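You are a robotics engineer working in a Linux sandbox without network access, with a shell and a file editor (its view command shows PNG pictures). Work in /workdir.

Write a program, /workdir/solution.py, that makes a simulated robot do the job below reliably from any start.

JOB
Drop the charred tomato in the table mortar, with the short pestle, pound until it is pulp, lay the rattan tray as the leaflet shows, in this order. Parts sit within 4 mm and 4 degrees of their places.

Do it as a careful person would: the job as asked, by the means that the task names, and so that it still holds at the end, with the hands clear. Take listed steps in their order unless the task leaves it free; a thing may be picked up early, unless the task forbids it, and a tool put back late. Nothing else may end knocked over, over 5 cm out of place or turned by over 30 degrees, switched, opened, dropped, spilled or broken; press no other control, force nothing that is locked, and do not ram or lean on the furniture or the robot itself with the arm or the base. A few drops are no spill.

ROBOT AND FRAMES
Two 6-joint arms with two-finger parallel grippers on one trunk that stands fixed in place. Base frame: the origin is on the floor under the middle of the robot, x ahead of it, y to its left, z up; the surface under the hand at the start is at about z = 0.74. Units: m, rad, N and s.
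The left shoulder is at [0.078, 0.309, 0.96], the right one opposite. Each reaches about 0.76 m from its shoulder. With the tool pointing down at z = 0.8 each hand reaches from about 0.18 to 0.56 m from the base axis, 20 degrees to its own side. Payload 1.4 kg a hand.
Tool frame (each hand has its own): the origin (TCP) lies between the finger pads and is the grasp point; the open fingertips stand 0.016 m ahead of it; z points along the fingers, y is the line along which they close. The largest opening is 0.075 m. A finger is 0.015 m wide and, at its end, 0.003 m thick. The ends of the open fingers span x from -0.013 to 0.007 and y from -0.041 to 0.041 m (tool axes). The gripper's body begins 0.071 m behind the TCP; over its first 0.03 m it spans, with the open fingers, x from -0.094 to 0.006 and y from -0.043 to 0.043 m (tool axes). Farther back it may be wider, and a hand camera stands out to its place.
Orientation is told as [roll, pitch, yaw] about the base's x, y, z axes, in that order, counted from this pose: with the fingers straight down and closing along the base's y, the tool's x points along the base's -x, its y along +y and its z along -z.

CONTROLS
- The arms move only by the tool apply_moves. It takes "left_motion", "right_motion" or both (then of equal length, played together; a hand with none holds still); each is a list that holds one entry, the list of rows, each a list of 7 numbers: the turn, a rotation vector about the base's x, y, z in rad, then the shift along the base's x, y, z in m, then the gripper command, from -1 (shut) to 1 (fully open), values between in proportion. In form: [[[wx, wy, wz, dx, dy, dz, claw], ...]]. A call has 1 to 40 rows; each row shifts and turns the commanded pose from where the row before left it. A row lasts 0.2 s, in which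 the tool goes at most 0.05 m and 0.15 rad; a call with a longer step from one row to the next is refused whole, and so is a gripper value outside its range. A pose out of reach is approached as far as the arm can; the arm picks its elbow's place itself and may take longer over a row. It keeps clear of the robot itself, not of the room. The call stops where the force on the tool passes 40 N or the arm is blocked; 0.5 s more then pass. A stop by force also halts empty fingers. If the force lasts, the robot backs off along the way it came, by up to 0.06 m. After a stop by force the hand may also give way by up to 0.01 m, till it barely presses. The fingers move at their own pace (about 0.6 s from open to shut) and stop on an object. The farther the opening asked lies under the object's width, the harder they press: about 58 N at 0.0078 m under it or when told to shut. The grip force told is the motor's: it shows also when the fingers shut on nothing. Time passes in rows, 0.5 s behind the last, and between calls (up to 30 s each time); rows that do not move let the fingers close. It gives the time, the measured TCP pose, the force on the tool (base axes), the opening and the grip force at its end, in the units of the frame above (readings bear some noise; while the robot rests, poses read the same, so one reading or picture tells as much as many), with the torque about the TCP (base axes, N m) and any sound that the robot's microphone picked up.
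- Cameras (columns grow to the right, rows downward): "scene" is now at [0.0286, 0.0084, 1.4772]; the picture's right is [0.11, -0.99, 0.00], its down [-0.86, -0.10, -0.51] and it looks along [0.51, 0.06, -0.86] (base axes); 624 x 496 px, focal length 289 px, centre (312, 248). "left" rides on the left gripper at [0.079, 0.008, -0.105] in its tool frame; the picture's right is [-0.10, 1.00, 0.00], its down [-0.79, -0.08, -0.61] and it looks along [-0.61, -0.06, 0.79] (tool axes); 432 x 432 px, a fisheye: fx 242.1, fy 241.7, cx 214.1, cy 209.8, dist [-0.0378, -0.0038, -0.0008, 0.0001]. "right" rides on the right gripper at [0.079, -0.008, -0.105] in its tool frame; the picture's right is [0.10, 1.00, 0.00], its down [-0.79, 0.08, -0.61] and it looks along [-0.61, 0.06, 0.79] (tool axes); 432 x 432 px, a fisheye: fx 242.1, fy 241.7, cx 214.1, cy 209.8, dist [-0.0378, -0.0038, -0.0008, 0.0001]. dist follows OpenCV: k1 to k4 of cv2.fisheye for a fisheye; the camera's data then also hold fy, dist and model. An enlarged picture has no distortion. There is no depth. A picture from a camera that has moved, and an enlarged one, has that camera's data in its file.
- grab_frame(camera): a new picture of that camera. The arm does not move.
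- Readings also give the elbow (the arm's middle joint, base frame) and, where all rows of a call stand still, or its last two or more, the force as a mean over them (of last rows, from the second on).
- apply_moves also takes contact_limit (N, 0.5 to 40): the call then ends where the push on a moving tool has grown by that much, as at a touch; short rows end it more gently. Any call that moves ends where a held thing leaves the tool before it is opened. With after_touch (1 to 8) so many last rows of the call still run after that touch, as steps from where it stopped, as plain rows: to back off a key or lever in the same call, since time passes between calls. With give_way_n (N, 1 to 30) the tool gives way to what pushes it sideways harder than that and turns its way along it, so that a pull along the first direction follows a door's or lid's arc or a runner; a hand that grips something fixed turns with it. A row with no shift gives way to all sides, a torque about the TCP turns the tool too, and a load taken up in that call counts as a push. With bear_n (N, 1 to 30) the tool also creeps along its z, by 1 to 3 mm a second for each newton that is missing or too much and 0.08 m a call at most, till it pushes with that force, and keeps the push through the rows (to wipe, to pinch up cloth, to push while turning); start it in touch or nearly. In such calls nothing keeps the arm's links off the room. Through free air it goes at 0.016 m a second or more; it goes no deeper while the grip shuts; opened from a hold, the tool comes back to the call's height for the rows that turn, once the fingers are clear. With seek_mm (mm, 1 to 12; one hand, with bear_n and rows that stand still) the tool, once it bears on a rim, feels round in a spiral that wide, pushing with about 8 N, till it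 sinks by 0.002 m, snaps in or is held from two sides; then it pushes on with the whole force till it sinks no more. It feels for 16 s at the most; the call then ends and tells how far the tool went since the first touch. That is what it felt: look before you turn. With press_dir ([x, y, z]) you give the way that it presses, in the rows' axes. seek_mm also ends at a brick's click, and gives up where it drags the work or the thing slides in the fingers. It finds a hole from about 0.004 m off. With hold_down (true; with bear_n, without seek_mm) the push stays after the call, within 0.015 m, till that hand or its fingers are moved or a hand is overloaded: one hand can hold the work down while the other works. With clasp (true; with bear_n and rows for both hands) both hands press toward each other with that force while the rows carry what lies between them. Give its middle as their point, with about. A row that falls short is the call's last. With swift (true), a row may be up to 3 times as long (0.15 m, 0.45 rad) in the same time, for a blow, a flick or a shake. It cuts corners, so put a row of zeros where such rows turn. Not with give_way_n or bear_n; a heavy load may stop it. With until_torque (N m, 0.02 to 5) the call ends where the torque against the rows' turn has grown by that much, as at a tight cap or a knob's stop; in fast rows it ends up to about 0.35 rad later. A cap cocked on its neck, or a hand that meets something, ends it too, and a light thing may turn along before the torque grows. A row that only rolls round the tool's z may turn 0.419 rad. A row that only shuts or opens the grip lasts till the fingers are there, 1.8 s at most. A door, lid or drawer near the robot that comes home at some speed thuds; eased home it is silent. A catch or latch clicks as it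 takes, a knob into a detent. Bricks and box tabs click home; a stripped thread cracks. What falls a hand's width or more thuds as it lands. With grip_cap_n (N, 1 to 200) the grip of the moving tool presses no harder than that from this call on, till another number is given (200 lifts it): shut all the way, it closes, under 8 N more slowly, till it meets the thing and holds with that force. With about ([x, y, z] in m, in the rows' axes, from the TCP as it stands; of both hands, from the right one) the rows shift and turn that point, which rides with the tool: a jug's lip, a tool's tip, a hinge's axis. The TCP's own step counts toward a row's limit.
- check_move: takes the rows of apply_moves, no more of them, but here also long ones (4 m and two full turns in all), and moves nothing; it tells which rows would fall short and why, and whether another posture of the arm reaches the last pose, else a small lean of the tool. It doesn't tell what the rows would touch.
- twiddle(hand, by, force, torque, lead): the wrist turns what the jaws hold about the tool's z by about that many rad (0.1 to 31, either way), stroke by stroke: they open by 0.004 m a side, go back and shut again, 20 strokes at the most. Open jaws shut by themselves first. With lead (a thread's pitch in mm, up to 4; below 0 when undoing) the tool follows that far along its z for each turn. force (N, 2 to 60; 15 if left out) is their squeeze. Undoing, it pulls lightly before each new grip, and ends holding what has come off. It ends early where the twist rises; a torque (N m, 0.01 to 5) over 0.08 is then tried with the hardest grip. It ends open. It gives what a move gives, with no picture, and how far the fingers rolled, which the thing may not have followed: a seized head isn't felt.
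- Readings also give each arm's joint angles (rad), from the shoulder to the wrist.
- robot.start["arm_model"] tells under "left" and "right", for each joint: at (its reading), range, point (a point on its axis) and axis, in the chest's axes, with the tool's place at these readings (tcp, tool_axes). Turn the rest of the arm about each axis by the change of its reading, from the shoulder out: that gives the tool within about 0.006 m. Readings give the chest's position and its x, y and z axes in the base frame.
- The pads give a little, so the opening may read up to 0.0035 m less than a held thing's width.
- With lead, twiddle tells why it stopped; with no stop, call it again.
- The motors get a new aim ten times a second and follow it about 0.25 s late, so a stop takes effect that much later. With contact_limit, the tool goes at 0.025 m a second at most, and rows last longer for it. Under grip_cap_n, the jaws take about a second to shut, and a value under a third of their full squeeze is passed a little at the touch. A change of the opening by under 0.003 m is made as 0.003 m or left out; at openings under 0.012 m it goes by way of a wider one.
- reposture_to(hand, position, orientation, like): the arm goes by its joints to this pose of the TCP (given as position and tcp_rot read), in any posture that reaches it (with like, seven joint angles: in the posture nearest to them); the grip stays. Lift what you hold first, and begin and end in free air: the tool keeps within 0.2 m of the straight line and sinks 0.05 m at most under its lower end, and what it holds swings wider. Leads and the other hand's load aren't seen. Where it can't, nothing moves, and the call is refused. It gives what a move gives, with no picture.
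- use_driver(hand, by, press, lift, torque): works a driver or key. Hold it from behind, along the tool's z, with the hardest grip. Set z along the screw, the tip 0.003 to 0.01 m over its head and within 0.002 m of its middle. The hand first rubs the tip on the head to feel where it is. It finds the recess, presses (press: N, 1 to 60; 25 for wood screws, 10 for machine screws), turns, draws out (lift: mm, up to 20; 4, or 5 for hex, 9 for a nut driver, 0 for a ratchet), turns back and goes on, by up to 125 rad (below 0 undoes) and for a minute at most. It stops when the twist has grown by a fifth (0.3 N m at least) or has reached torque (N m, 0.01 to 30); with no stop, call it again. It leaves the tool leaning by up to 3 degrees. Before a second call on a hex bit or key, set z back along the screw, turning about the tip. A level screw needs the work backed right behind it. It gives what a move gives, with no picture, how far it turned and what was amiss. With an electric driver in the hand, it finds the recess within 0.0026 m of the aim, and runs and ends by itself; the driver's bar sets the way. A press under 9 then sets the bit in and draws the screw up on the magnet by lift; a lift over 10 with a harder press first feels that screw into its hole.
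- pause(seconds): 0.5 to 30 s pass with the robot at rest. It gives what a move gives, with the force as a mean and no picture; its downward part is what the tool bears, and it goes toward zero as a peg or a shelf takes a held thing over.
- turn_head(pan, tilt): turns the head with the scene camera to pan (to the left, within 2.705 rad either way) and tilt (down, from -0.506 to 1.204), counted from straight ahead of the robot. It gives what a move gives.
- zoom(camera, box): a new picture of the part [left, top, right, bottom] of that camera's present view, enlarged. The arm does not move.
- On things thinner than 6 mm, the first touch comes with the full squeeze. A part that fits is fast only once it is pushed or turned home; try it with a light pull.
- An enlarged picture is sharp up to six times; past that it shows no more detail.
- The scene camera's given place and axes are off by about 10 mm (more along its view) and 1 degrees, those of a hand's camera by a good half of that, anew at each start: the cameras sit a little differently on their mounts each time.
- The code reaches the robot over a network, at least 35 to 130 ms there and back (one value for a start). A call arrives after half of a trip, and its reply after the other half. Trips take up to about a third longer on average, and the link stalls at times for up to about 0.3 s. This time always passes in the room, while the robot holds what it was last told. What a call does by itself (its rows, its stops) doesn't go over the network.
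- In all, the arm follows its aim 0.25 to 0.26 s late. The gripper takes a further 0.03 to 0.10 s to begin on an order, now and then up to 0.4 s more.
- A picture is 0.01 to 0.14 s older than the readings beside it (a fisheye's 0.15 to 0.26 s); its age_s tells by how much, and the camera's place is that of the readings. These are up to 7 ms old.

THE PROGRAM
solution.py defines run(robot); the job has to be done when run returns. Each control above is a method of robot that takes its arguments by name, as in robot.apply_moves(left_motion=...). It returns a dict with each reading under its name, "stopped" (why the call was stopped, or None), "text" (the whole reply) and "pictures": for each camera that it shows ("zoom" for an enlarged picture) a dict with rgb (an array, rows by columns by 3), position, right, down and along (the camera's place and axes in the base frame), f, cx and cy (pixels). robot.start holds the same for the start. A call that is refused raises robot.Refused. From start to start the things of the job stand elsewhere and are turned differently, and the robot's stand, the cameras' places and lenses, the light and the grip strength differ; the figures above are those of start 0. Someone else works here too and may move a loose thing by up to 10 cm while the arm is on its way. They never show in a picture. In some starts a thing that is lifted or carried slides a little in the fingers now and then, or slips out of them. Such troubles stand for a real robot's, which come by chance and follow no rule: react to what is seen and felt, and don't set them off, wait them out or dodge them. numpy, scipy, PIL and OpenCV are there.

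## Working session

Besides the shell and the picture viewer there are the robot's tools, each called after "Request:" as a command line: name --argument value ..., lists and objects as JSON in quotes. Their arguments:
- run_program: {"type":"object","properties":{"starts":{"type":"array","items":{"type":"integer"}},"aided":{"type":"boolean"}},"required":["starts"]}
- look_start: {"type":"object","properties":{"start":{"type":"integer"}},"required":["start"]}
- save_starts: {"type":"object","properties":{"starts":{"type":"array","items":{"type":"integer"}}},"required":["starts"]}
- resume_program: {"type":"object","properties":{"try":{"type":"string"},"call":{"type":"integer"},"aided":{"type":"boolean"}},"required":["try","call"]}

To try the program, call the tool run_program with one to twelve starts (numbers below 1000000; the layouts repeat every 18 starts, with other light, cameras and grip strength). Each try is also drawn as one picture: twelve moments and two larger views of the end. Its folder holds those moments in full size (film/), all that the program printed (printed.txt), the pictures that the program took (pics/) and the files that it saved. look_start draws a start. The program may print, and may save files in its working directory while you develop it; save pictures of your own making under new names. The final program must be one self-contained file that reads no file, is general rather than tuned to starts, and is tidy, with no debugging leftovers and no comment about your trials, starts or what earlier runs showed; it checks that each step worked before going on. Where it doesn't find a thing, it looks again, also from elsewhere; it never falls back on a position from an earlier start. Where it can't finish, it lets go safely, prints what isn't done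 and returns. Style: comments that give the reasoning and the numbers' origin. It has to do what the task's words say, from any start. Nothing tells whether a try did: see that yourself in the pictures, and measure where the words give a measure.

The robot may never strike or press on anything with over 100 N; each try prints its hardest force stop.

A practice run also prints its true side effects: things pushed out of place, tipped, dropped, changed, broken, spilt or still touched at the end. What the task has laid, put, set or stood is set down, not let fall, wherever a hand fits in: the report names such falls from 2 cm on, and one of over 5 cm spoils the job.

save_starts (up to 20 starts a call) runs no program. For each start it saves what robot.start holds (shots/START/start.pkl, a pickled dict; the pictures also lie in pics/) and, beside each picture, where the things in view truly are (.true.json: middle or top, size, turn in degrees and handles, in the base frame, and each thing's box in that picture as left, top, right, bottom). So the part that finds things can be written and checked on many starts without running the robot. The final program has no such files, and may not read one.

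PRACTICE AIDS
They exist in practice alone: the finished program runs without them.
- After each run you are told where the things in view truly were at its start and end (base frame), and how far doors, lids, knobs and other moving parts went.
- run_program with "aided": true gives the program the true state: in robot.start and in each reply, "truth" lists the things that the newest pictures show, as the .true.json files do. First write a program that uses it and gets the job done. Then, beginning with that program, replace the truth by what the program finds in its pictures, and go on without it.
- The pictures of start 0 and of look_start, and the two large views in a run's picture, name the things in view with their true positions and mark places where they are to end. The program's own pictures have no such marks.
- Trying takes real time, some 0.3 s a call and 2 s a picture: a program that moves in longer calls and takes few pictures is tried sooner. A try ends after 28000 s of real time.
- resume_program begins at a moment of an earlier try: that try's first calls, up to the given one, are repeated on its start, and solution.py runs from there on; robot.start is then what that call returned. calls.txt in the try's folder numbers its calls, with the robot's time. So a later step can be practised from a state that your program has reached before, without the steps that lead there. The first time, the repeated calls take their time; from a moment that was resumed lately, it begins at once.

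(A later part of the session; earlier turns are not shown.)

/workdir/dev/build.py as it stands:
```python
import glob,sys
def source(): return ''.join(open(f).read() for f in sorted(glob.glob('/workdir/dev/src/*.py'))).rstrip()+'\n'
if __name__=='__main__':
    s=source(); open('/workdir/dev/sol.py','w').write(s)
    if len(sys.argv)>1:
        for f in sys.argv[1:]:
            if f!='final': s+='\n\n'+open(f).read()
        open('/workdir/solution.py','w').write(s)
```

```bash
cd /workdir/runs; awk '$1>=305 && $1<=345' 014_start27/log.txt; echo; awk '$1>=295 && $1<=335' 014_start34/log.txt
```

```text
306 463 review basket [-0.7 -1.7 -0. ]
306 463 DONE basket [ 2.2 -2.1 -0. ]
306 463 PICK right rice ball [ 426.9 -381.   745. ] tilt 51
308 469   look [ 0.5  0.4 -0.3] [ 0.1  0.2 -0.1]
308 469   sight rice ball [-0.3 -0.2  0. ]
308 469   settle 0 [0.9 0.1 7. ] [0.9 0.1 7. ] ang 0.4
310 470   look [-0.1  0.4  0.6] [ 0.   0.1 -0. ]
310 470   sight rice ball [13.1 -1.4  0. ]
312 473   settle 2 [-13.    1.7   1.4] [0.  0.3 0.5] ang 0.1
312 473   gripped w 71.7 f 0.1
315 478   gripped w 50.2 f 7.5
315 478   look [-0.3 -0.2 -0.8] [ 0.2  0.3 -0. ] held [-0.2 -0.1 -3.1] [-0.  0.  0.] lean 2.0
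315 478  PUT [609.9  46.3 820.5]
317 486   gripped w 50.2 f 7.5
317 486   look [-0.4 -1.7 -0.8] [-0.2  0.1 -0.2] held [-0.  0. -0.] [0. 0. 0.] lean 1.5
317 486   sight basket [0.3 0.  0. ]
319 487   gripped w 50.2 f 6.9
319 487   look [ 0.5 -0.4  0.4] [-0.   0.2  0. ] held [ 4.3  0.8 -0.2] [0. 0. 0.] lean 0.3
319 487   sight basket [-0.  0.  0.]
320 489   settle 1 [-1.5 -1.9 -2.3] [-0.3  0.3 -3.7] ang 0.5
325 494   lower 5 [-1.  -0.8 -3.8] F [-0.8  0.4 -1. ]
327 496   settle 2 [-1.  -0.8  0.2] [-0.2  0.  -0. ] ang 0.3
327 496   release off [-0.2  0.  32. ] lean 0.2 F [ 0.7  0.5 -1. ]
334 506 review basket [-1.2  0.2 -0. ] rice ball [-4.3 -3.7 -0. ]
334 506 DONE rice ball [-3.3 -3.9 -0. ]
334 506 PICK right rice ball [ 342.2 -387.8  745. ] tilt 15
336 511   look [ 0.4  0.3 -0.3] [ 0.   0.  -0.1]
336 511   sight rice ball [-0.2 -0.1  0. ]
336 511   settle 0 [ 2.5 -0.   8.6] [ 2.5 -0.   8.6] ang 0.3
338 513   look [-0.2  0.1 -0.1] [ 0.   0.1 -0. ]
338 513   sight rice ball [-0.   0.1  0. ]
339 514   settle 1 [-1.4  0.7  0. ] [-0.5  0.  -0.4] ang 0.4
339 514   gripped w 72.2 f 0.1
342 519   gripped w 52.2 f 4.6
342 519   look [-0.3  0.7 -0.2] [ 0.1 -0.   0.1] held [-2.  -0.2 -0.6] [-0. -0.  0.] lean 1.2
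342 519  PUT [441.  -55.9 820.5]
344 524   gripped w 52.2 f 4.3
344 524   look [ 0.4 -0.1 -0.1] [ 0.  -0.1 -0. ] held [0. 0. 0.] [0. 0. 0.] lean 0.3
344 524   sight basket [0.5 0.5 0. ]

295 479 review
295 479 DONE basket [-0.3  0.6 -0. ]
295 479 PICK right rice ball [ 409.5 -396.5  745. ] tilt 42
297 485   look [-0.  -0.2  0.1] [ 0.1  0.1 -0.1]
297 485   sight rice ball [-0.2 -0.2  0. ]
297 485   settle 0 [1.6 0.5 7.1] [1.6 0.5 7.1] ang 0.2
299 487   look [-0.1  1.1  0.1] [0.  0.  0.2]
299 487   sight rice ball [ 0.4 -0.1  0. ]
299 487   settle 0 [-0.2  0.9  0.5] [-0.2  0.9  0.5] ang 0.2
299 487   gripped w 72.4 f 0.2
302 493   gripped w 51.2 f 4.4
302 493   look [-0.2  0.6 -1.1] [-0.   0.1 -0. ] held [-1.8  0.9  0.2] [-0. -0. -0.] lean 1.8
302 493  PUT [589.3  12.4 820.5]
304 500   gripped w 51.1 f 4.4
304 500   look [ 0.4 -0.8 -0.1] [-0.1  0.1 -0. ] held [ 2.  -0.2  0.6] [ 0. -0. -0.] lean 1.2
304 500   sight basket [-0.1 -0.1  0. ]
306 502   gripped w 51.1 f 3.8
306 502   look [ 0.  -0.1 -0.1] [ 0.   0.1 -0.2] held [0. 0. 0.] [0. 0. 0.] lean 0.4
306 502   sight basket [ 0.1 -0.2  0. ]
307 504   settle 1 [-0.2 -1.  -1.3] [ 0.5  0.3 -1.4] ang 0.2
312 509   lower 5 [-1.   0.  -1.4] F [ 0.6  0.2 -0.3]
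319 516   settle 7 [-1.   0.   2.6] [-0.3  0.1  0.6] ang 0.2
319 516   release off [-0.3  0.1 30.6] lean 0.1 F [ 3.4  1.7 -0.8]
326 526 review rice ball [ 3.1 -3.   0. ]
326 526 DONE rice ball [ 3.1 -2.9  0. ]
326 526 PICK right rice ball [ 494.3 -398.6  745. ] tilt 24
328 532   look [ 0.3 -0.4 -0.1] [ 0.   0.  -0.1]
328 532   sight rice ball [ 0.1 -0.3  0. ]
328 532   settle 0 [-2.  -0.2  5.9] [-2.  -0.2  5.9] ang 0.2
330 534   look [ 0.1  0.3 -0.1] [0. 0. 0.]
330 534   sight rice ball [-0.1 -0.2  0. ]
332 536   settle 2 [3.  1.3 0.6] [-0.9  0.6 -0.8] ang 0.3
332 536   gripped w 72.1 f 0.1
335 541   gripped w 51.7 f 4.1
335 541   look [-0.7  0.4  0.2] [0.  0.  0.1] held [-0.6  0.5  1.9] [-0.  0.  0.] lean 1.1
335 541  PUT [420.4 110.  820.5]
```

```bash
cd /workdir/dev; cat show.py; cat rp.py; cat ev.py; python show.py 1.2 3 014_start27:308,310,315,317,319
```

```text
"""show.py scale cols run:n[,n..] ..."""
from tools import *
scale=float(sys.argv[1]); ims=[]
for arg in sys.argv[3:]:
    d,ns=arg.split(':'); R=records(d)
    for n in ns.split(','):
        raw=n.endswith('r'); n=int(n.rstrip('r'))
        r=[r for r in R if r['kind']=='look' and r['n']==n]; rv=[r for r in R if r['kind']=='review' and r['first']<=n<=r['n']]
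        if r and not raw: a,v=look_view(d,R,r[0]); im=overlay(v,a.table.things,scale,a.load)[:int(340*scale)]
        elif rv and not raw: T=table_from(d,R,rv[0],rv[0]['table'],n); v=T.picture(); im=overlay(v,T.things,scale*.692)
        else:
            im=npic(d,n)['rgb']; k=scale*432/im.shape[1]; im=cv2.resize(im,None,fx=k,fy=k,interpolation=cv2.INTER_CUBIC if k>1 else cv2.INTER_AREA)[:int(343*scale)]
        ims.append(label(im,n))
mont(ims,int(sys.argv[2]))
"""replay the looks of aided runs with the present code; errors of the held thing against truth"""
from ev import *
import sol
f=lambda v:('('+','.join('%.1f'%(x*1e3) for x in v)+')')
def replay(d,verbose=False,hook=None):
    R=records(d); F=frame(R); calls={r['n']:r for r in R if r['kind']=='call'}; S={}; out=[]
    for r in R:
        if r['kind']!='look': continue
        a=arm_from(d,R,r,True); h=a.hand; n=r['n']; s=S.get(h); T=a.table
        if s:
            a.errors,a.sightings,a.leftover=s['errors'],s['sightings'],s['leftover']
            between=[calls[k] for k in range(s['n']+1,n) if h+'_motion' in calls[k]['args']]
            grips=[c for c in between if 'grip_cap_n' in c['args']]
            far=any(len(c['args'][h+'_motion'][0])>8 for c in between)
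            if a.load is not None:
                if grips and s['thing'] is not None:
                    now=a.reading; a.reading=[calls[k] for k in range(1,grips[0]['n']+int(os.environ.get('AFTER',0))) if calls[k]['name']=='apply_moves'][-1]['reply']; a.load.p,a.load.axes=s['thing'].p,s['thing'].axes; a.take_up(a.load); a.reading=now
                elif s['hold'] is not None: a.hold=s['hold']
            if far and (a.load is None or a.load.kind!='mortar') and hasattr(Arm,'check_hold'): a.leftover=np.zeros(3),np.eye(3)
            a.follow_load()
        else: grips=[]; far=True
        pre=a.hold and (a.hold.p,a.hold.axes); thing=None; p0,R0=a.pose(); note=''
        try:
            if a.load is None:
                thing=min((t for t in T.things if t.kind in GRASPS),key=lambda t:t.distance(p0-0.03*UP*far)+0.2*norm(t.p-p0))
                if norm(thing.middle-p0)>0.12: continue
                if not far and s['thing'] is not None: thing.p=s['thing'].p
                was=thing.p; sight(a,thing); note='sight '+thing.kind+f(thing.p-was)
            elif grips and hasattr(Arm,'check_hold'): a.look(fresh=True)
            else: a.look()
        except Setback as e: note='SETBACK '+str(e)
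        p,ax=a.pose(); row=dict(pose=(p,ax),d=d,n=n,dp=p-p0,dr=rotvec(ax@R0.T),note=note,kind=None)
        if a.load is not None:
            tr,tilt=true_mid(calls[n],a.load.kind,mid(a.load),F); row.update(kind=a.load.kind,err=mid(a.load)-tr,lean=np.degrees(a.load.lean)-tilt,fresh=bool(grips),hand=h,ax=ax)
        out.append(row)
        row['things']=[(t.kind,t.p,t.axes) for t in T.things]; row['cam']=(p+ax@a.mount[0],ax@a.mount[1]); row['hi']=T.things.index(a.load or thing); row['pre']=pre
        S[h]=dict(errors=a.errors,sightings=a.sightings,leftover=a.leftover,hold=a.hold,thing=thing,n=n)
    return out
def view_of(row):
    d=row['d']; R=records(d); r=[r for r in R if r['kind']=='look' and r['n']==row['n']][0]; a,v=look_view(d,R,r); v.p,v.axes=row['cam']; L=[Thing(*t) for t in row['things']]; return v,L,L[row['hi']]
def report(out):
    for r in out:
        if 'SETBACK' in r['note'] or norm(r['dp'])>5e-3 or norm(r['dr'])>0.022 or (r['kind'] and norm(r['err'][:2])>3.2e-3): print(r['d'][9:],r['n'],f(r['dp']),np.degrees(r['dr']).round(1),r['note'],*([r['kind'],'err',f(r['err']),'lean %.0f'%r['lean']] if r['kind'] else []))
    for k in GRASPS:
        for fresh in (True,False):
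            E=np.array([np.r_[r['err']*1e3,r['lean']] for r in out if r['kind']==k and r['fresh']==fresh and norm(r['err'])<0.012])
            if len(E): print(k[:4],'lift' if fresh else 'put ',len(E),'mean',E.mean(0).round(1),'sd',E.std(0).round(1),end=' | ' if fresh else '\n')
    print('corr rms mm',np.sqrt(np.mean([r['dp']**2 for r in out],0))*1e3,'deg',np.degrees(np.sqrt(np.mean([r['dr']**2 for r in out],0))))
if __name__=='__main__':
    from multiprocessing import Pool
    cv2.setNumThreads(1)
    D=[d[14:] for d in sorted(sum([glob.glob(f'/workdir/runs/{a}*') for a in sys.argv[1:]],[]))]
    out=sum(Pool(2).map(replay,D,1),[]); pickle.dump(out,open('/tmp/rp.pkl','wb')); report(out)
"""evaluation helpers: truth in my frame"""
from chk import *
MID={'tomato':16,'mortar':40.5,'pestle':70,'basket':34,'rice ball':22,'lid':26,'aubergine':16.5}
def frame(R):
    """rigid map truth->mine, from the first reviews"""
    A,B=[],[]; calls={r['n']:r for r in R if r['kind']=='call'}
    for rv in [r for r in R if r['kind']=='review']:
        for n in range(rv['first']-1,rv['n']+1):
            for x in items(calls[n]['reply'].get('truth') or []) if n in calls else []:
                k=KIND.get(x['name'])
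                if k in ('basket','aubergine','lid','rice ball','mortar','tray'):
                    c=[t[1] for t in rv['table']['things'] if t[0]==k and norm(t[1][:2]-x['centre'][:2])<0.03]
                    if c: A.append(x['centre'][:2]); B.append(c[0][:2])
    A,B=np.array(A),np.array(B); M=cv2.estimateAffinePartial2D(A*1e3,B*1e3,ransacReprojThreshold=2)[0]
    return lambda c: np.r_[M[:,:2]@np.array(c[:2])+M[:,2]/1e3,c[2]]
def true_mid(call,kind,near,F):
    L=[(F(x['centre']),x['tilt']) for x in items(call['reply'].get('truth') or []) if KIND.get(x['name'])==kind]
    L=[x for x in L if norm(x[0]-near)<0.05]
    return min(L,key=lambda x:norm(x[0]-near)) if L else (np.full(3,np.nan),np.nan)
def mid(t): return t.p+t.axes[:,2]*MID[t.kind]*MM
```

View /tmp/a.png

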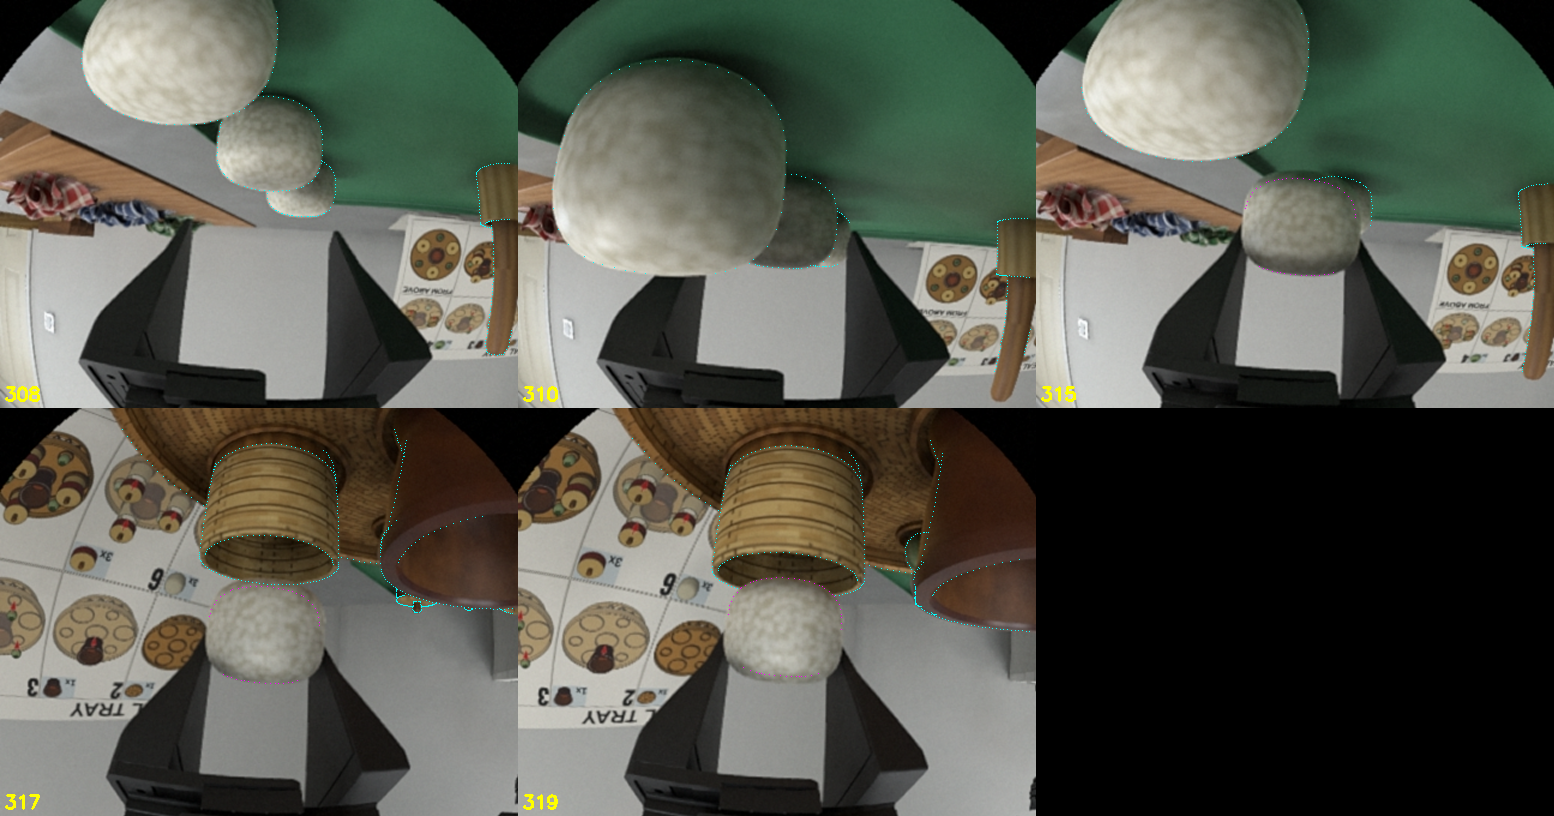

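```bash
cd /workdir/dev; cat raw.py; python raw.py 014_start34 right 'rice ball' 306-324; cat balls.py; python balls.py 014; cat tools.py
```

```text
"""raw.py run hand kind a-b ..."""
from chk import *
d,h,kind=sys.argv[1:4]; R=records(d)
for rng in sys.argv[4:]:
  a,b=map(int,rng.split('-')); pos=np.zeros(3)
  for r in R:
    if r['kind']!='call': continue
    o=r['reply']; pos=np.array(o.get(h+'_position',pos))
    if a<=r['n']<=b:
        s=f"{r['n']} "
        if h+'_motion' in r['args']: m=np.array(r['args'][h+'_motion'][0]); s+=f"{len(m)} rows {np.round(m[:,3:6].sum(0)*1e3,1)} open {(m[0,6]+1)*37.5:.0f} -> {np.round(pos*1e3,1)} w {o[h+'_grip_width']*1e3:.1f} f {o[h+'_grip_force']} F {o[h+'_ft_force']} t {o['time']} {(o['stopped'] or '')[:18]} {[l for l in o['text'].split(chr(10)) if 'heard' in l] or ''}"
        L=[x for x in items(o.get('truth') or []) if KIND.get(x['name'])==kind]
        if L: x=min(L,key=lambda x:norm(x['centre']-pos)); s+=f" TRUE {x['centre']} tilt {x['tilt']}"
        if len(s)>5: print(s)
306  TRUE [0.59, 0.0, 0.903] tilt 4
307 2 rows [0.  0.8 0.8] open 0 -> [585.7   2.6 921.4] w 51.1 f 4.0 F [0.6, 0.6, -1.0] t 503.6   TRUE [0.591, 0.001, 0.902] tilt 4
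308 2 rows [-0.3 -0.2 -6. ] open 0 -> [585.5   2.5 914.6] w 51.1 f 3.5 F [2.4, 0.9, 0.4] t 504.6   TRUE [0.59, 0.001, 0.895] tilt 4
309 2 rows [-0.2 -0.1 -6. ] open 0 -> [584.9   3.2 909.8] w 51.1 f 4.3 F [0.6, 0.2, -0.3] t 505.6   TRUE [0.59, 0.002, 0.891] tilt 4
310 2 rows [ 0.2 -0.5 -6. ] open 0 -> [585.4   3.1 906. ] w 51.1 f 4.0 F [-0.1, -0.3, -0.6] t 506.6   TRUE [0.59, 0.002, 0.887] tilt 4
311 2 rows [-0.2 -0.5 -6. ] open 0 -> [584.9   2.8 899.3] w 51.1 f 4.2 F [0.7, 0.1, 0.1] t 507.6   TRUE [0.59, 0.002, 0.88] tilt 4
312 2 rows [ 0.1 -0.3 -6. ] open 0 -> [584.    2.5 893.4] w 51.1 f 4.1 F [0.6, 0.2, -0.3] t 508.7   TRUE [0.589, 0.001, 0.875] tilt 4
313 2 rows [ 0.9  0.1 -1.5] open 0 -> [584.9   2.5 894.2] w 51.1 f 4.0 F [5.1, 2.7, -0.4] t 509.7   TRUE [0.59, 0.002, 0.875] tilt 4
314 2 rows [ 0.1  0.1 -2.2] open 0 -> [585.5   3.7 892.6] w 51.1 f 4.2 F [4.0, 0.7, -0.6] t 510.8   TRUE [0.59, 0.002, 0.874] tilt 4
315 2 rows [-0.4 -0.9 -1. ] open 0 -> [584.6   2.3 886.9] w 51.1 f 4.5 F [-0.1, -0.7, -0.6] t 511.8   TRUE [0.589, 0.002, 0.868] tilt 4
316 2 rows [0.3 0.3 2.7] open 0 -> [584.1   2.  887.6] w 51.1 f 4.2 F [-1.0, -0.1, -1.8] t 512.8   TRUE [0.589, 0.001, 0.869] tilt 4
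317 2 rows [0.8 0.6 2. ] open 0 -> [584.8   2.3 888.5] w 51.1 f 4.0 F [-0.5, 0.0, -0.8] t 513.9   TRUE [0.589, 0.002, 0.869] tilt 4
318 2 rows [0.2 0.3 1.4] open 0 -> [586.    3.2 889.8] w 51.1 f 4.0 F [1.5, 0.4, -1.7] t 514.9   TRUE [0.591, 0.002, 0.871] tilt 4
319 2 rows [-0.9 -0.5  0.6] open 0 -> [584.7   2.7 891.4] w 51.1 f 3.9 F [3.4, 1.7, -0.8] t 515.9   TRUE [0.59, 0.001, 0.872] tilt 4
320 4 rows [0. 0. 0.] open 55 -> [586.6   3.3 894.3] w 55.1 f 0.2 F [1.3, 1.3, 0.1] t 517.5   TRUE [0.593, -0.003, 0.842] tilt 0
321 5 rows [0. 0. 0.] open 45 -> [587.6   3.9 895.8] w 45.1 f 0.2 F [1.3, 1.1, -0.1] t 519.5   TRUE [0.593, -0.003, 0.842] tilt 0
322 6 rows [-0.4 -0.7 55. ] open 45 -> [588.4   4.1 954.6] w 45.1 f 0.1 F [4.0, 2.6, 0.2] t 521.5   TRUE [0.593, -0.003, 0.842] tilt 0
323 22 rows [-332.5 -479.2   73.1] open 45 -> [ 254.1 -474.5 1029.1] w 45.1 f 0.1 F [-0.7, 0.2, -0.7] t 526.5   TRUE [0.328, -0.408, 0.767] tilt 0
324  TRUE [0.328, -0.408, 0.767] tilt 0
from ev import *
f=lambda v:'('+','.join('%.0f'%(x*1e3) for x in v)+')'
for d in sorted(sum([glob.glob(f'/workdir/runs/{a}*') for a in sys.argv[1:]],[])):
  R=records(d); F=frame(R); calls={r['n']:r for r in R if r['kind']=='call'}; looks=[r for r in R if r['kind']=='look']
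  for r,nx in zip(looks,looks[1:]+[None]):
    st=r['arm']
    if st['hold'] and st['hold'][0]=='rice ball' and (nx is None or not nx['arm']['hold']):
        h=st['hand']; p,ax=r['pose']; B=[t[1] for t in r['table']['things'] if t[0]=='basket' and norm((t[1]-p)[:2])<0.04]
        if not B: continue
        b=B[0]; Rz=turn('z',azimuth_of(ax)); line=f"{d[14:]} {r['n']} {h[0]} tilt {np.degrees(np.arccos(-ax[2,2])):.0f} az {np.degrees(azimuth_of(ax)):.0f}"
        n=r['n']+1
        while n in calls and (h+'_motion' not in calls[n]['args'] or calls[n]['args'][h+'_motion'][0][0][6]==-1): n+=1
        for k in range(n-1,n+4):
            if k not in calls: break
            c=calls[k]; ball,t=true_mid(c,'rice ball',b+[0,0,0.05],F); bk,tb=true_mid(c,'basket',b+[0,0,0.034],F)
            line+=f" | w{c['reply'].get(h+'_grip_width',0)*1e3:.0f} b{f((ball-b-[0,0,.035])@Rz)}t{t} k{f((bk-b-[0,0,.034])@Rz)}"
        print(line)
014_start18 360 l tilt 51 az -48 | w52 b(2,2,31)t1 k(0,-1,-1) | w56 b(2,2,-2)t0 k(0,-1,-1) | w44 b(2,2,-2)t0 k(0,-1,-1) | w45 b(2,2,-2)t0 k(0,-1,-1) | w45 b(2,2,-2)t0 k(0,-1,-1)
014_start18 391 r tilt 18 az 30 | w51 b(-0,2,23)t0 k(-0,0,-1) | w55 b(-0,2,-2)t0 k(-0,0,-1) | w45 b(-0,2,-2)t0 k(-0,0,-1) | w45 b(-0,2,-2)t0 k(-0,0,-1) | w45 b(-0,2,-2)t0 k(-0,0,-1)
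014_start18 419 r tilt 42 az 46 | w51 b(-1,2,28)t1 k(0,1,-1) | w55 b(0,2,-2)t0 k(0,1,-1) | w45 b(0,2,-2)t0 k(0,1,-1) | w45 b(0,2,-2)t0 k(0,1,-1) | w45 b(0,2,-2)t0 k(0,1,-1)
014_start19 333 r tilt 44 az 44 | w51 b(0,2,28)t0 k(0,0,-1) | w55 b(0,2,-2)t0 k(0,0,-1) | w45 b(0,2,-2)t0 k(0,0,-1) | w45 b(0,2,-2)t0 k(0,0,-1) | w45 b(0,2,-2)t0 k(0,0,-1)
014_start19 362 r tilt 33 az 50 | w51 b(-0,2,28)t0 k(0,0,-1) | w56 b(-0,2,-2)t0 k(0,0,-1) | w46 b(-0,2,-2)t0 k(0,0,-1) | w46 b(-0,2,-2)t0 k(0,0,-1) | w46 b(-0,2,-2)t0 k(0,0,-1)
014_start19 390 r tilt 15 az 34 | w52 b(0,-0,27)t0 k(-1,0,-1) | w56 b(0,-0,-2)t0 k(-1,0,-1) | w46 b(0,-0,-2)t0 k(-1,0,-1) | w46 b(0,-0,-2)t0 k(-1,0,-1) | w46 b(0,-0,-2)t0 k(-1,0,-1)
014_start21 308 r tilt 39 az 40 | w51 b(-1,2,27)t0 k(1,1,-1) | w55 b(-1,2,-2)t0 k(1,1,-1) | w45 b(-1,2,-2)t0 k(1,1,-1) | w45 b(-1,2,-2)t0 k(1,1,-1) | w45 b(-1,2,-2)t0 k(1,1,-1)
014_start21 334 r tilt 33 az 58 | w52 b(-0,3,28)t1 k(1,1,-1) | w56 b(0,3,-2)t0 k(1,1,-1) | w44 b(0,3,-2)t0 k(1,1,-1) | w44 b(0,3,-2)t0 k(1,1,-1) | w44 b(0,3,-2)t0 k(1,1,-1)
014_start21 370 r tilt 15 az 45 | w51 b(-1,1,27)t0 k(0,0,-1) | w55 b(-1,1,-2)t0 k(0,0,-1) | w45 b(-1,1,-2)t0 k(0,0,-1) | w45 b(-1,1,-2)t0 k(0,0,-1) | w45 b(-1,1,-2)t0 k(0,0,-1)
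014_start23 326 r tilt 48 az 52 | w52 b(1,1,32)t1 k(0,0,-1) | w56 b(-1,2,-2)t0 k(0,0,-1) | w43 b(-1,2,-2)t0 k(0,0,-1) | w43 b(-1,2,-2)t0 k(0,0,-1) | w43 b(-1,2,-2)t0 k(0,0,-1)
014_start23 354 r tilt 32 az 52 | w52 b(0,1,28)t1 k(1,-0,-1) | w56 b(2,1,-2)t0 k(1,-0,-1) | w46 b(2,1,-2)t0 k(1,-0,-1) | w46 b(2,1,-2)t0 k(1,-0,-1) | w46 b(2,1,-2)t0 k(1,-0,-1)
014_start23 385 r tilt 15 az 36 | w52 b(-1,0,21)t0 k(0,0,-1) | w56 b(-1,0,-2)t0 k(-1,0,-1) | w44 b(-1,0,-2)t0 k(-1,0,-1) | w44 b(-1,0,-2)t0 k(-1,0,-1) | w44 b(-1,0,-2)t0 k(-1,0,-1)
014_start27 319 r tilt 51 az 50 | w50 b(-6,1,33)t1 k(-0,1,-1) | w54 b(-6,1,-2)t0 k(-0,1,-1) | w44 b(-6,1,-2)t0 k(-0,1,-1) | w44 b(-6,1,-2)t0 k(-0,1,-1) | w44 b(-6,1,-2)t0 k(-0,1,-1)
014_start27 346 r tilt 15 az 33 | w52 b(1,-0,27)t0 k(-0,1,-1) | w56 b(1,-0,-2)t0 k(-0,1,-1) | w43 b(1,-0,-2)t0 k(-0,1,-1) | w43 b(1,-0,-2)t0 k(-0,1,-1) | w43 b(1,-0,-2)t0 k(-0,1,-1)
014_start27 374 r tilt 32 az 49 | w51 b(-1,1,28)t0 k(0,1,-1) | w55 b(-1,1,-2)t0 k(0,1,-1) | w46 b(-1,1,-2)t0 k(0,1,-1) | w46 b(-1,1,-2)t0 k(0,1,-1) | w46 b(-1,1,-2)t0 k(0,1,-1)
014_start28 397 l tilt 48 az -47 | w51 b(1,-0,24)t1 k(-0,-0,-1) | w55 b(1,-0,-2)t0 k(-0,-0,-1) | w45 b(1,-0,-2)t0 k(-0,-0,-1) | w45 b(1,-0,-2)t0 k(-0,-0,-1) | w45 b(1,-0,-2)t0 k(-0,-0,-1)
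014_start28 426 r tilt 18 az 33 | w51 b(-0,1,22)t0 k(-0,1,-1) | w56 b(-0,1,-2)t0 k(-0,1,-1) | w44 b(-0,1,-2)t0 k(-0,1,-1) | w44 b(-0,1,-2)t0 k(-0,1,-1) | w44 b(-0,1,-2)t0 k(-0,1,-1)
014_start28 453 r tilt 39 az 49 | w53 b(0,2,29)t1 k(1,1,-1) | w57 b(0,2,-2)t0 k(1,1,-1) | w44 b(0,2,-2)t0 k(1,1,-1) | w44 b(0,2,-2)t0 k(1,1,-1) | w44 b(0,2,-2)t0 k(1,1,-1)
014_start30 374 l tilt 51 az -49 | w52 b(-0,2,29)t0 k(0,-0,-1) | w56 b(-0,2,-2)t0 k(0,-0,-1) | w46 b(-0,2,-2)t0 k(0,-0,-1) | w46 b(-0,2,-2)t0 k(0,-0,-1) | w46 b(-0,2,-2)t0 k(0,-0,-1)
014_start30 403 r tilt 42 az 48 | w51 b(-2,1,31)t1 k(1,1,-1) | w55 b(-1,1,-2)t0 k(1,1,-1) | w46 b(-1,1,-2)t0 k(1,1,-1) | w46 b(-1,1,-2)t0 k(1,1,-1) | w46 b(-1,1,-2)t0 k(1,1,-1)
014_start30 430 r tilt 18 az 31 | w52 b(-0,2,24)t1 k(-0,1,-1) | w56 b(-0,2,-2)t0 k(-0,1,-1) | w46 b(-0,2,-2)t0 k(-0,1,-1) | w46 b(-0,2,-2)t0 k(-0,1,-1) | w46 b(-0,2,-2)t0 k(-0,1,-1)
014_start32 346 l tilt 50 az -57 | w52 b(0,1,31)t0 k(0,-1,-1) | w56 b(1,3,-2)t0 k(0,1,-1) | w46 b(1,3,-2)t0 k(0,1,-1) | w46 b(1,3,-2)t0 k(0,1,-1) | w46 b(1,3,-2)t0 k(0,1,-1)
014_start32 376 r tilt 47 az 50 | w51 b(-1,1,28)t0 k(0,1,-1) | w55 b(-1,1,-2)t0 k(0,1,-1) | w45 b(-1,1,-2)t0 k(0,1,-1) | w45 b(-1,1,-2)t0 k(0,1,-1) | w45 b(-1,1,-2)t0 k(0,1,-1)
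014_start32 406 r tilt 18 az 37 | w52 b(0,1,24)t0 k(-0,0,-1) | w56 b(0,1,-2)t0 k(-0,0,-1) | w44 b(0,1,-2)t0 k(-0,0,-1) | w44 b(0,1,-2)t0 k(-0,0,-1) | w44 b(0,1,-2)t0 k(-0,0,-1)
014_start33 326 l tilt 45 az -49 | w52 b(1,1,33)t1 k(1,-0,-1) | w56 b(2,0,-2)t0 k(1,-0,-1) | w46 b(2,0,-2)t0 k(1,-0,-1) | w46 b(2,0,-2)t0 k(1,-0,-1) | w46 b(2,0,-2)t0 k(1,-0,-1)
014_start33 353 r tilt 14 az 40 | w52 b(-0,1,20)t0 k(-0,1,-1) | w56 b(-0,1,-2)t0 k(-0,1,-1) | w46 b(-0,1,-2)t0 k(-0,1,-1) | w46 b(-0,1,-2)t0 k(-0,1,-1) | w46 b(-0,1,-2)t0 k(-0,1,-1)
014_start33 383 r tilt 42 az 54 | w52 b(-1,1,28)t1 k(1,-0,-1) | w56 b(-1,1,-2)t0 k(1,1,-1) | w46 b(-1,1,-2)t0 k(1,1,-1) | w46 b(-1,1,-2)t0 k(1,1,-1) | w46 b(-1,1,-2)t0 k(1,1,-1)
014_start34 306 r tilt 42 az 36 | w51 b(1,1,28)t4 k(0,-0,-1) | w55 b(1,-4,-2)t0 k(0,-0,-1) | w45 b(1,-4,-2)t0 k(0,-0,-1) | w45 b(1,-4,-2)t0 k(0,-0,-1) | w45 b(1,-4,-2)t0 k(0,-0,-1)
014_start34 339 r tilt 24 az 49 | w52 b(0,1,20)t0 k(0,1,-1) | w56 b(1,1,-2)t0 k(0,1,-1) | w46 b(1,1,-2)t0 k(0,1,-1) | w46 b(1,1,-2)t0 k(0,1,-1) | w46 b(1,1,-2)t0 k(0,1,-1)
014_start34 366 r tilt 15 az 31 | w53 b(-0,0,23)t0 k(-0,0,-1) | w57 b(-1,2,-2)t0 k(-0,0,-1) | w44 b(-1,2,-2)t0 k(-0,0,-1) | w44 b(-1,2,-2)t0 k(-0,0,-1) | w44 b(-1,2,-2)t0 k(-0,0,-1)
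import sys,os,json,glob,pickle,time
sys.path.insert(0,'/workdir/dev')
import build; open('/workdir/dev/sol.py','w').write(build.source())
import sol
from sol import *
from PIL import Image
np.set_printoptions(precision=2,suppress=True,linewidth=200)
KIND={'charred tomato':'tomato','table mortar':'mortar','short pestle':'pestle','rattan tray':'tray','rice basket':'basket','sticky rice ball':'rice ball','basket lid':'lid','round aubergine':'aubergine'}
def pic(f):
    d=json.load(open(f.replace('.png','.json'))); d['rgb']=np.array(Image.open(f).convert('RGB')); return d
def true_things(T):
    if isinstance(T,int): T=json.load(open(f'/workdir/shots/{T%18}/pics/000_scene.true.json'))['things']
    L=[Thing(KIND[t['name']],[*t['centre'][:2],t['foot_top_z'][0]]) for t in T if t['name'] in KIND]
    return L+[Thing('cup',t.p) for t in L if t.kind=='pestle']
def mont(ims,cols,out='/tmp/a.png'):
    h=max(i.shape[0] for i in ims); w=max(i.shape[1] for i in ims); W=np.zeros((h*((len(ims)+cols-1)//cols),w*min(cols,len(ims)),3),np.uint8)
    for k,i in enumerate(ims): W[h*(k//cols):h*(k//cols)+i.shape[0],w*(k%cols):w*(k%cols)+i.shape[1]]=i if i.ndim==3 else i[...,None]
    Image.fromarray(W).save(out)
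def draw(v,pts,scale=1.,img=None,col=(0,255,255),r=0):
    if img is None: img=cv2.resize(v.rgb.astype(np.uint8),None,fx=scale,fy=scale,interpolation=cv2.INTER_CUBIC)
    for u in np.round((np.asarray(pts)+0.5)*scale-0.5).astype(int):
        if abs(u).max()<9999: cv2.circle(img,tuple(int(x) for x in u),r,col,-1)
    return img
def rdir(r): return r if os.path.isdir(str(r)) else sorted(glob.glob(f'/workdir/runs/*{r}'))[-1]
def records(d):
    f=open(rdir(d)+'/rec.pkl','rb'); out=[]
    while True:
        try: out.append(pickle.load(f))
        except Exception: return out
_P={}
def npic(d,n):
    d=rdir(d)
    if d not in _P: _P[d]=dict(zip([r['n'] for r in records(d) if r['kind']=='call' and r['name'] in('zoom','grab_frame')][::-1],sorted((f for f in glob.glob(d+'/pics/*.png') if '/000_' not in f),key=lambda f:-int(os.path.basename(f).split('_')[0]))))
    return pic(_P[d][n])
class Replay:
    Refused=KeyError
    def __init__(s,d,n,reading=None):
        s.d=rdir(d); s.n=n; root=open(s.d+'/parent.txt').read() if os.path.exists(s.d+'/parent.txt') else s.d; s.start=dict(reading or {},pictures={c:pic(f'{root}/pics/000_{c}.png') for c in ('scene','left','right')})
    def grab_frame(s,camera): s.n+=1; return {'pictures':{camera:npic(s.d,s.n-1)}}
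    def zoom(s,camera,box): s.n+=1; return {'pictures':{'zoom':npic(s.d,s.n-1)}}
_W={}
def table_from(d,R,r,t,n,reading=None):
    T=Table(Replay(d,n,reading)); T.things=[Thing(*x) for x in t['things']]; T.tray=T.all('tray')[0]; T.mats,T.stock=t['mats'],t['stock']; T.camera.p,T.camera.axes=t['cam']
    w=[x for x in R if x['kind']=='weave' and x['n']<n][0]
    if (d,w['n']) not in _W:
        v=View(dict(T.robot.start['pictures']['scene'],rgb=w['rgb']),T.cast); v.p,v.axes=w['pose']; v.focal,v.centre=w['focal'],w['centre']; _W.clear(); _W[d,w['n']]=Weave(v,Thing(*w['tray']),[Thing(*w['tray'])])
    T.weave=_W[d,w['n']]; T.weave.tray=T.tray; return T
def arm_from(d,R,r,before=True):
    s=r['before'] if before else r; st=s['arm']; T=table_from(d,R,r,s['table'],r['n'],st['reading']); a=Arm(T.robot,T,st['hand']); a.__dict__.update({k:v for k,v in st.items() if k!='cast'}); a.sightings=list(a.sightings)
    a.calibrated=True; a.hold=Thing(*st['hold']) if st['hold'] else None; a.load=T.things[st['load']] if st['load'] is not None else None; return a
def overlay(v,things,scale=1.,hi=None):
    im=draw(v,np.zeros((0,2)),scale)
    for t in things: draw(v,visible_outline(v,t,things)[1],scale,im,(255,0,255) if t is hi else (0,255,255),int(scale>1.6))
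    return im
def look_view(d,R,r):
    a=arm_from(d,R,r,False); v=a.picture(); mask_gripper(v,a.read('grip_width')); p,ax=r['pose']; v.p,v.axes=p+ax@a.mount[0],ax@a.mount[1]; return a,v
def label(im,s): return cv2.putText(np.ascontiguousarray(im),str(s),(4,im.shape[0]-8),0,.6,(255,255,0),2)

if os.path.exists('/tmp/a.png') and 'KEEP' not in os.environ: os.remove('/tmp/a.png')
def scatter(x,y,c=None,title='',w=260,h=240):
    x,y=np.array(x,float),np.array(y,float); im=np.full((h,w,3),255,np.uint8); x0,x1,y0,y1=x.min(),x.max()+1e-9,y.min(),y.max()+1e-9
    X=lambda v:int(10+(v-x0)/(x1-x0)*(w-20)); Y=lambda v:int(h-20-(v-y0)/(y1-y0)*(h-40))
    cv2.line(im,(X(0),0),(X(0),h),(200,200,200)); cv2.line(im,(0,Y(0)),(w,Y(0)),(200,200,200)); cv2.rectangle(im,(0,0),(w-1,h-1),(0,0,0))
    for k in range(len(x)): cv2.circle(im,(X(x[k]),Y(y[k])),2,[(0,0,255),(255,0,0),(0,160,0),(200,0,200),(0,180,180),(200,150,0),(0,0,0)][int(c[k])%7 if c is not None else 0],-1)
    cv2.putText(im,f'{title} y {y0:.1f}..{y1:.1f}',(3,12),0,.4,(0,0,0)); cv2.putText(im,f'x {x0:.1f}..{x1:.1f}',(3,h-4),0,.4,(0,0,0)); return im
```

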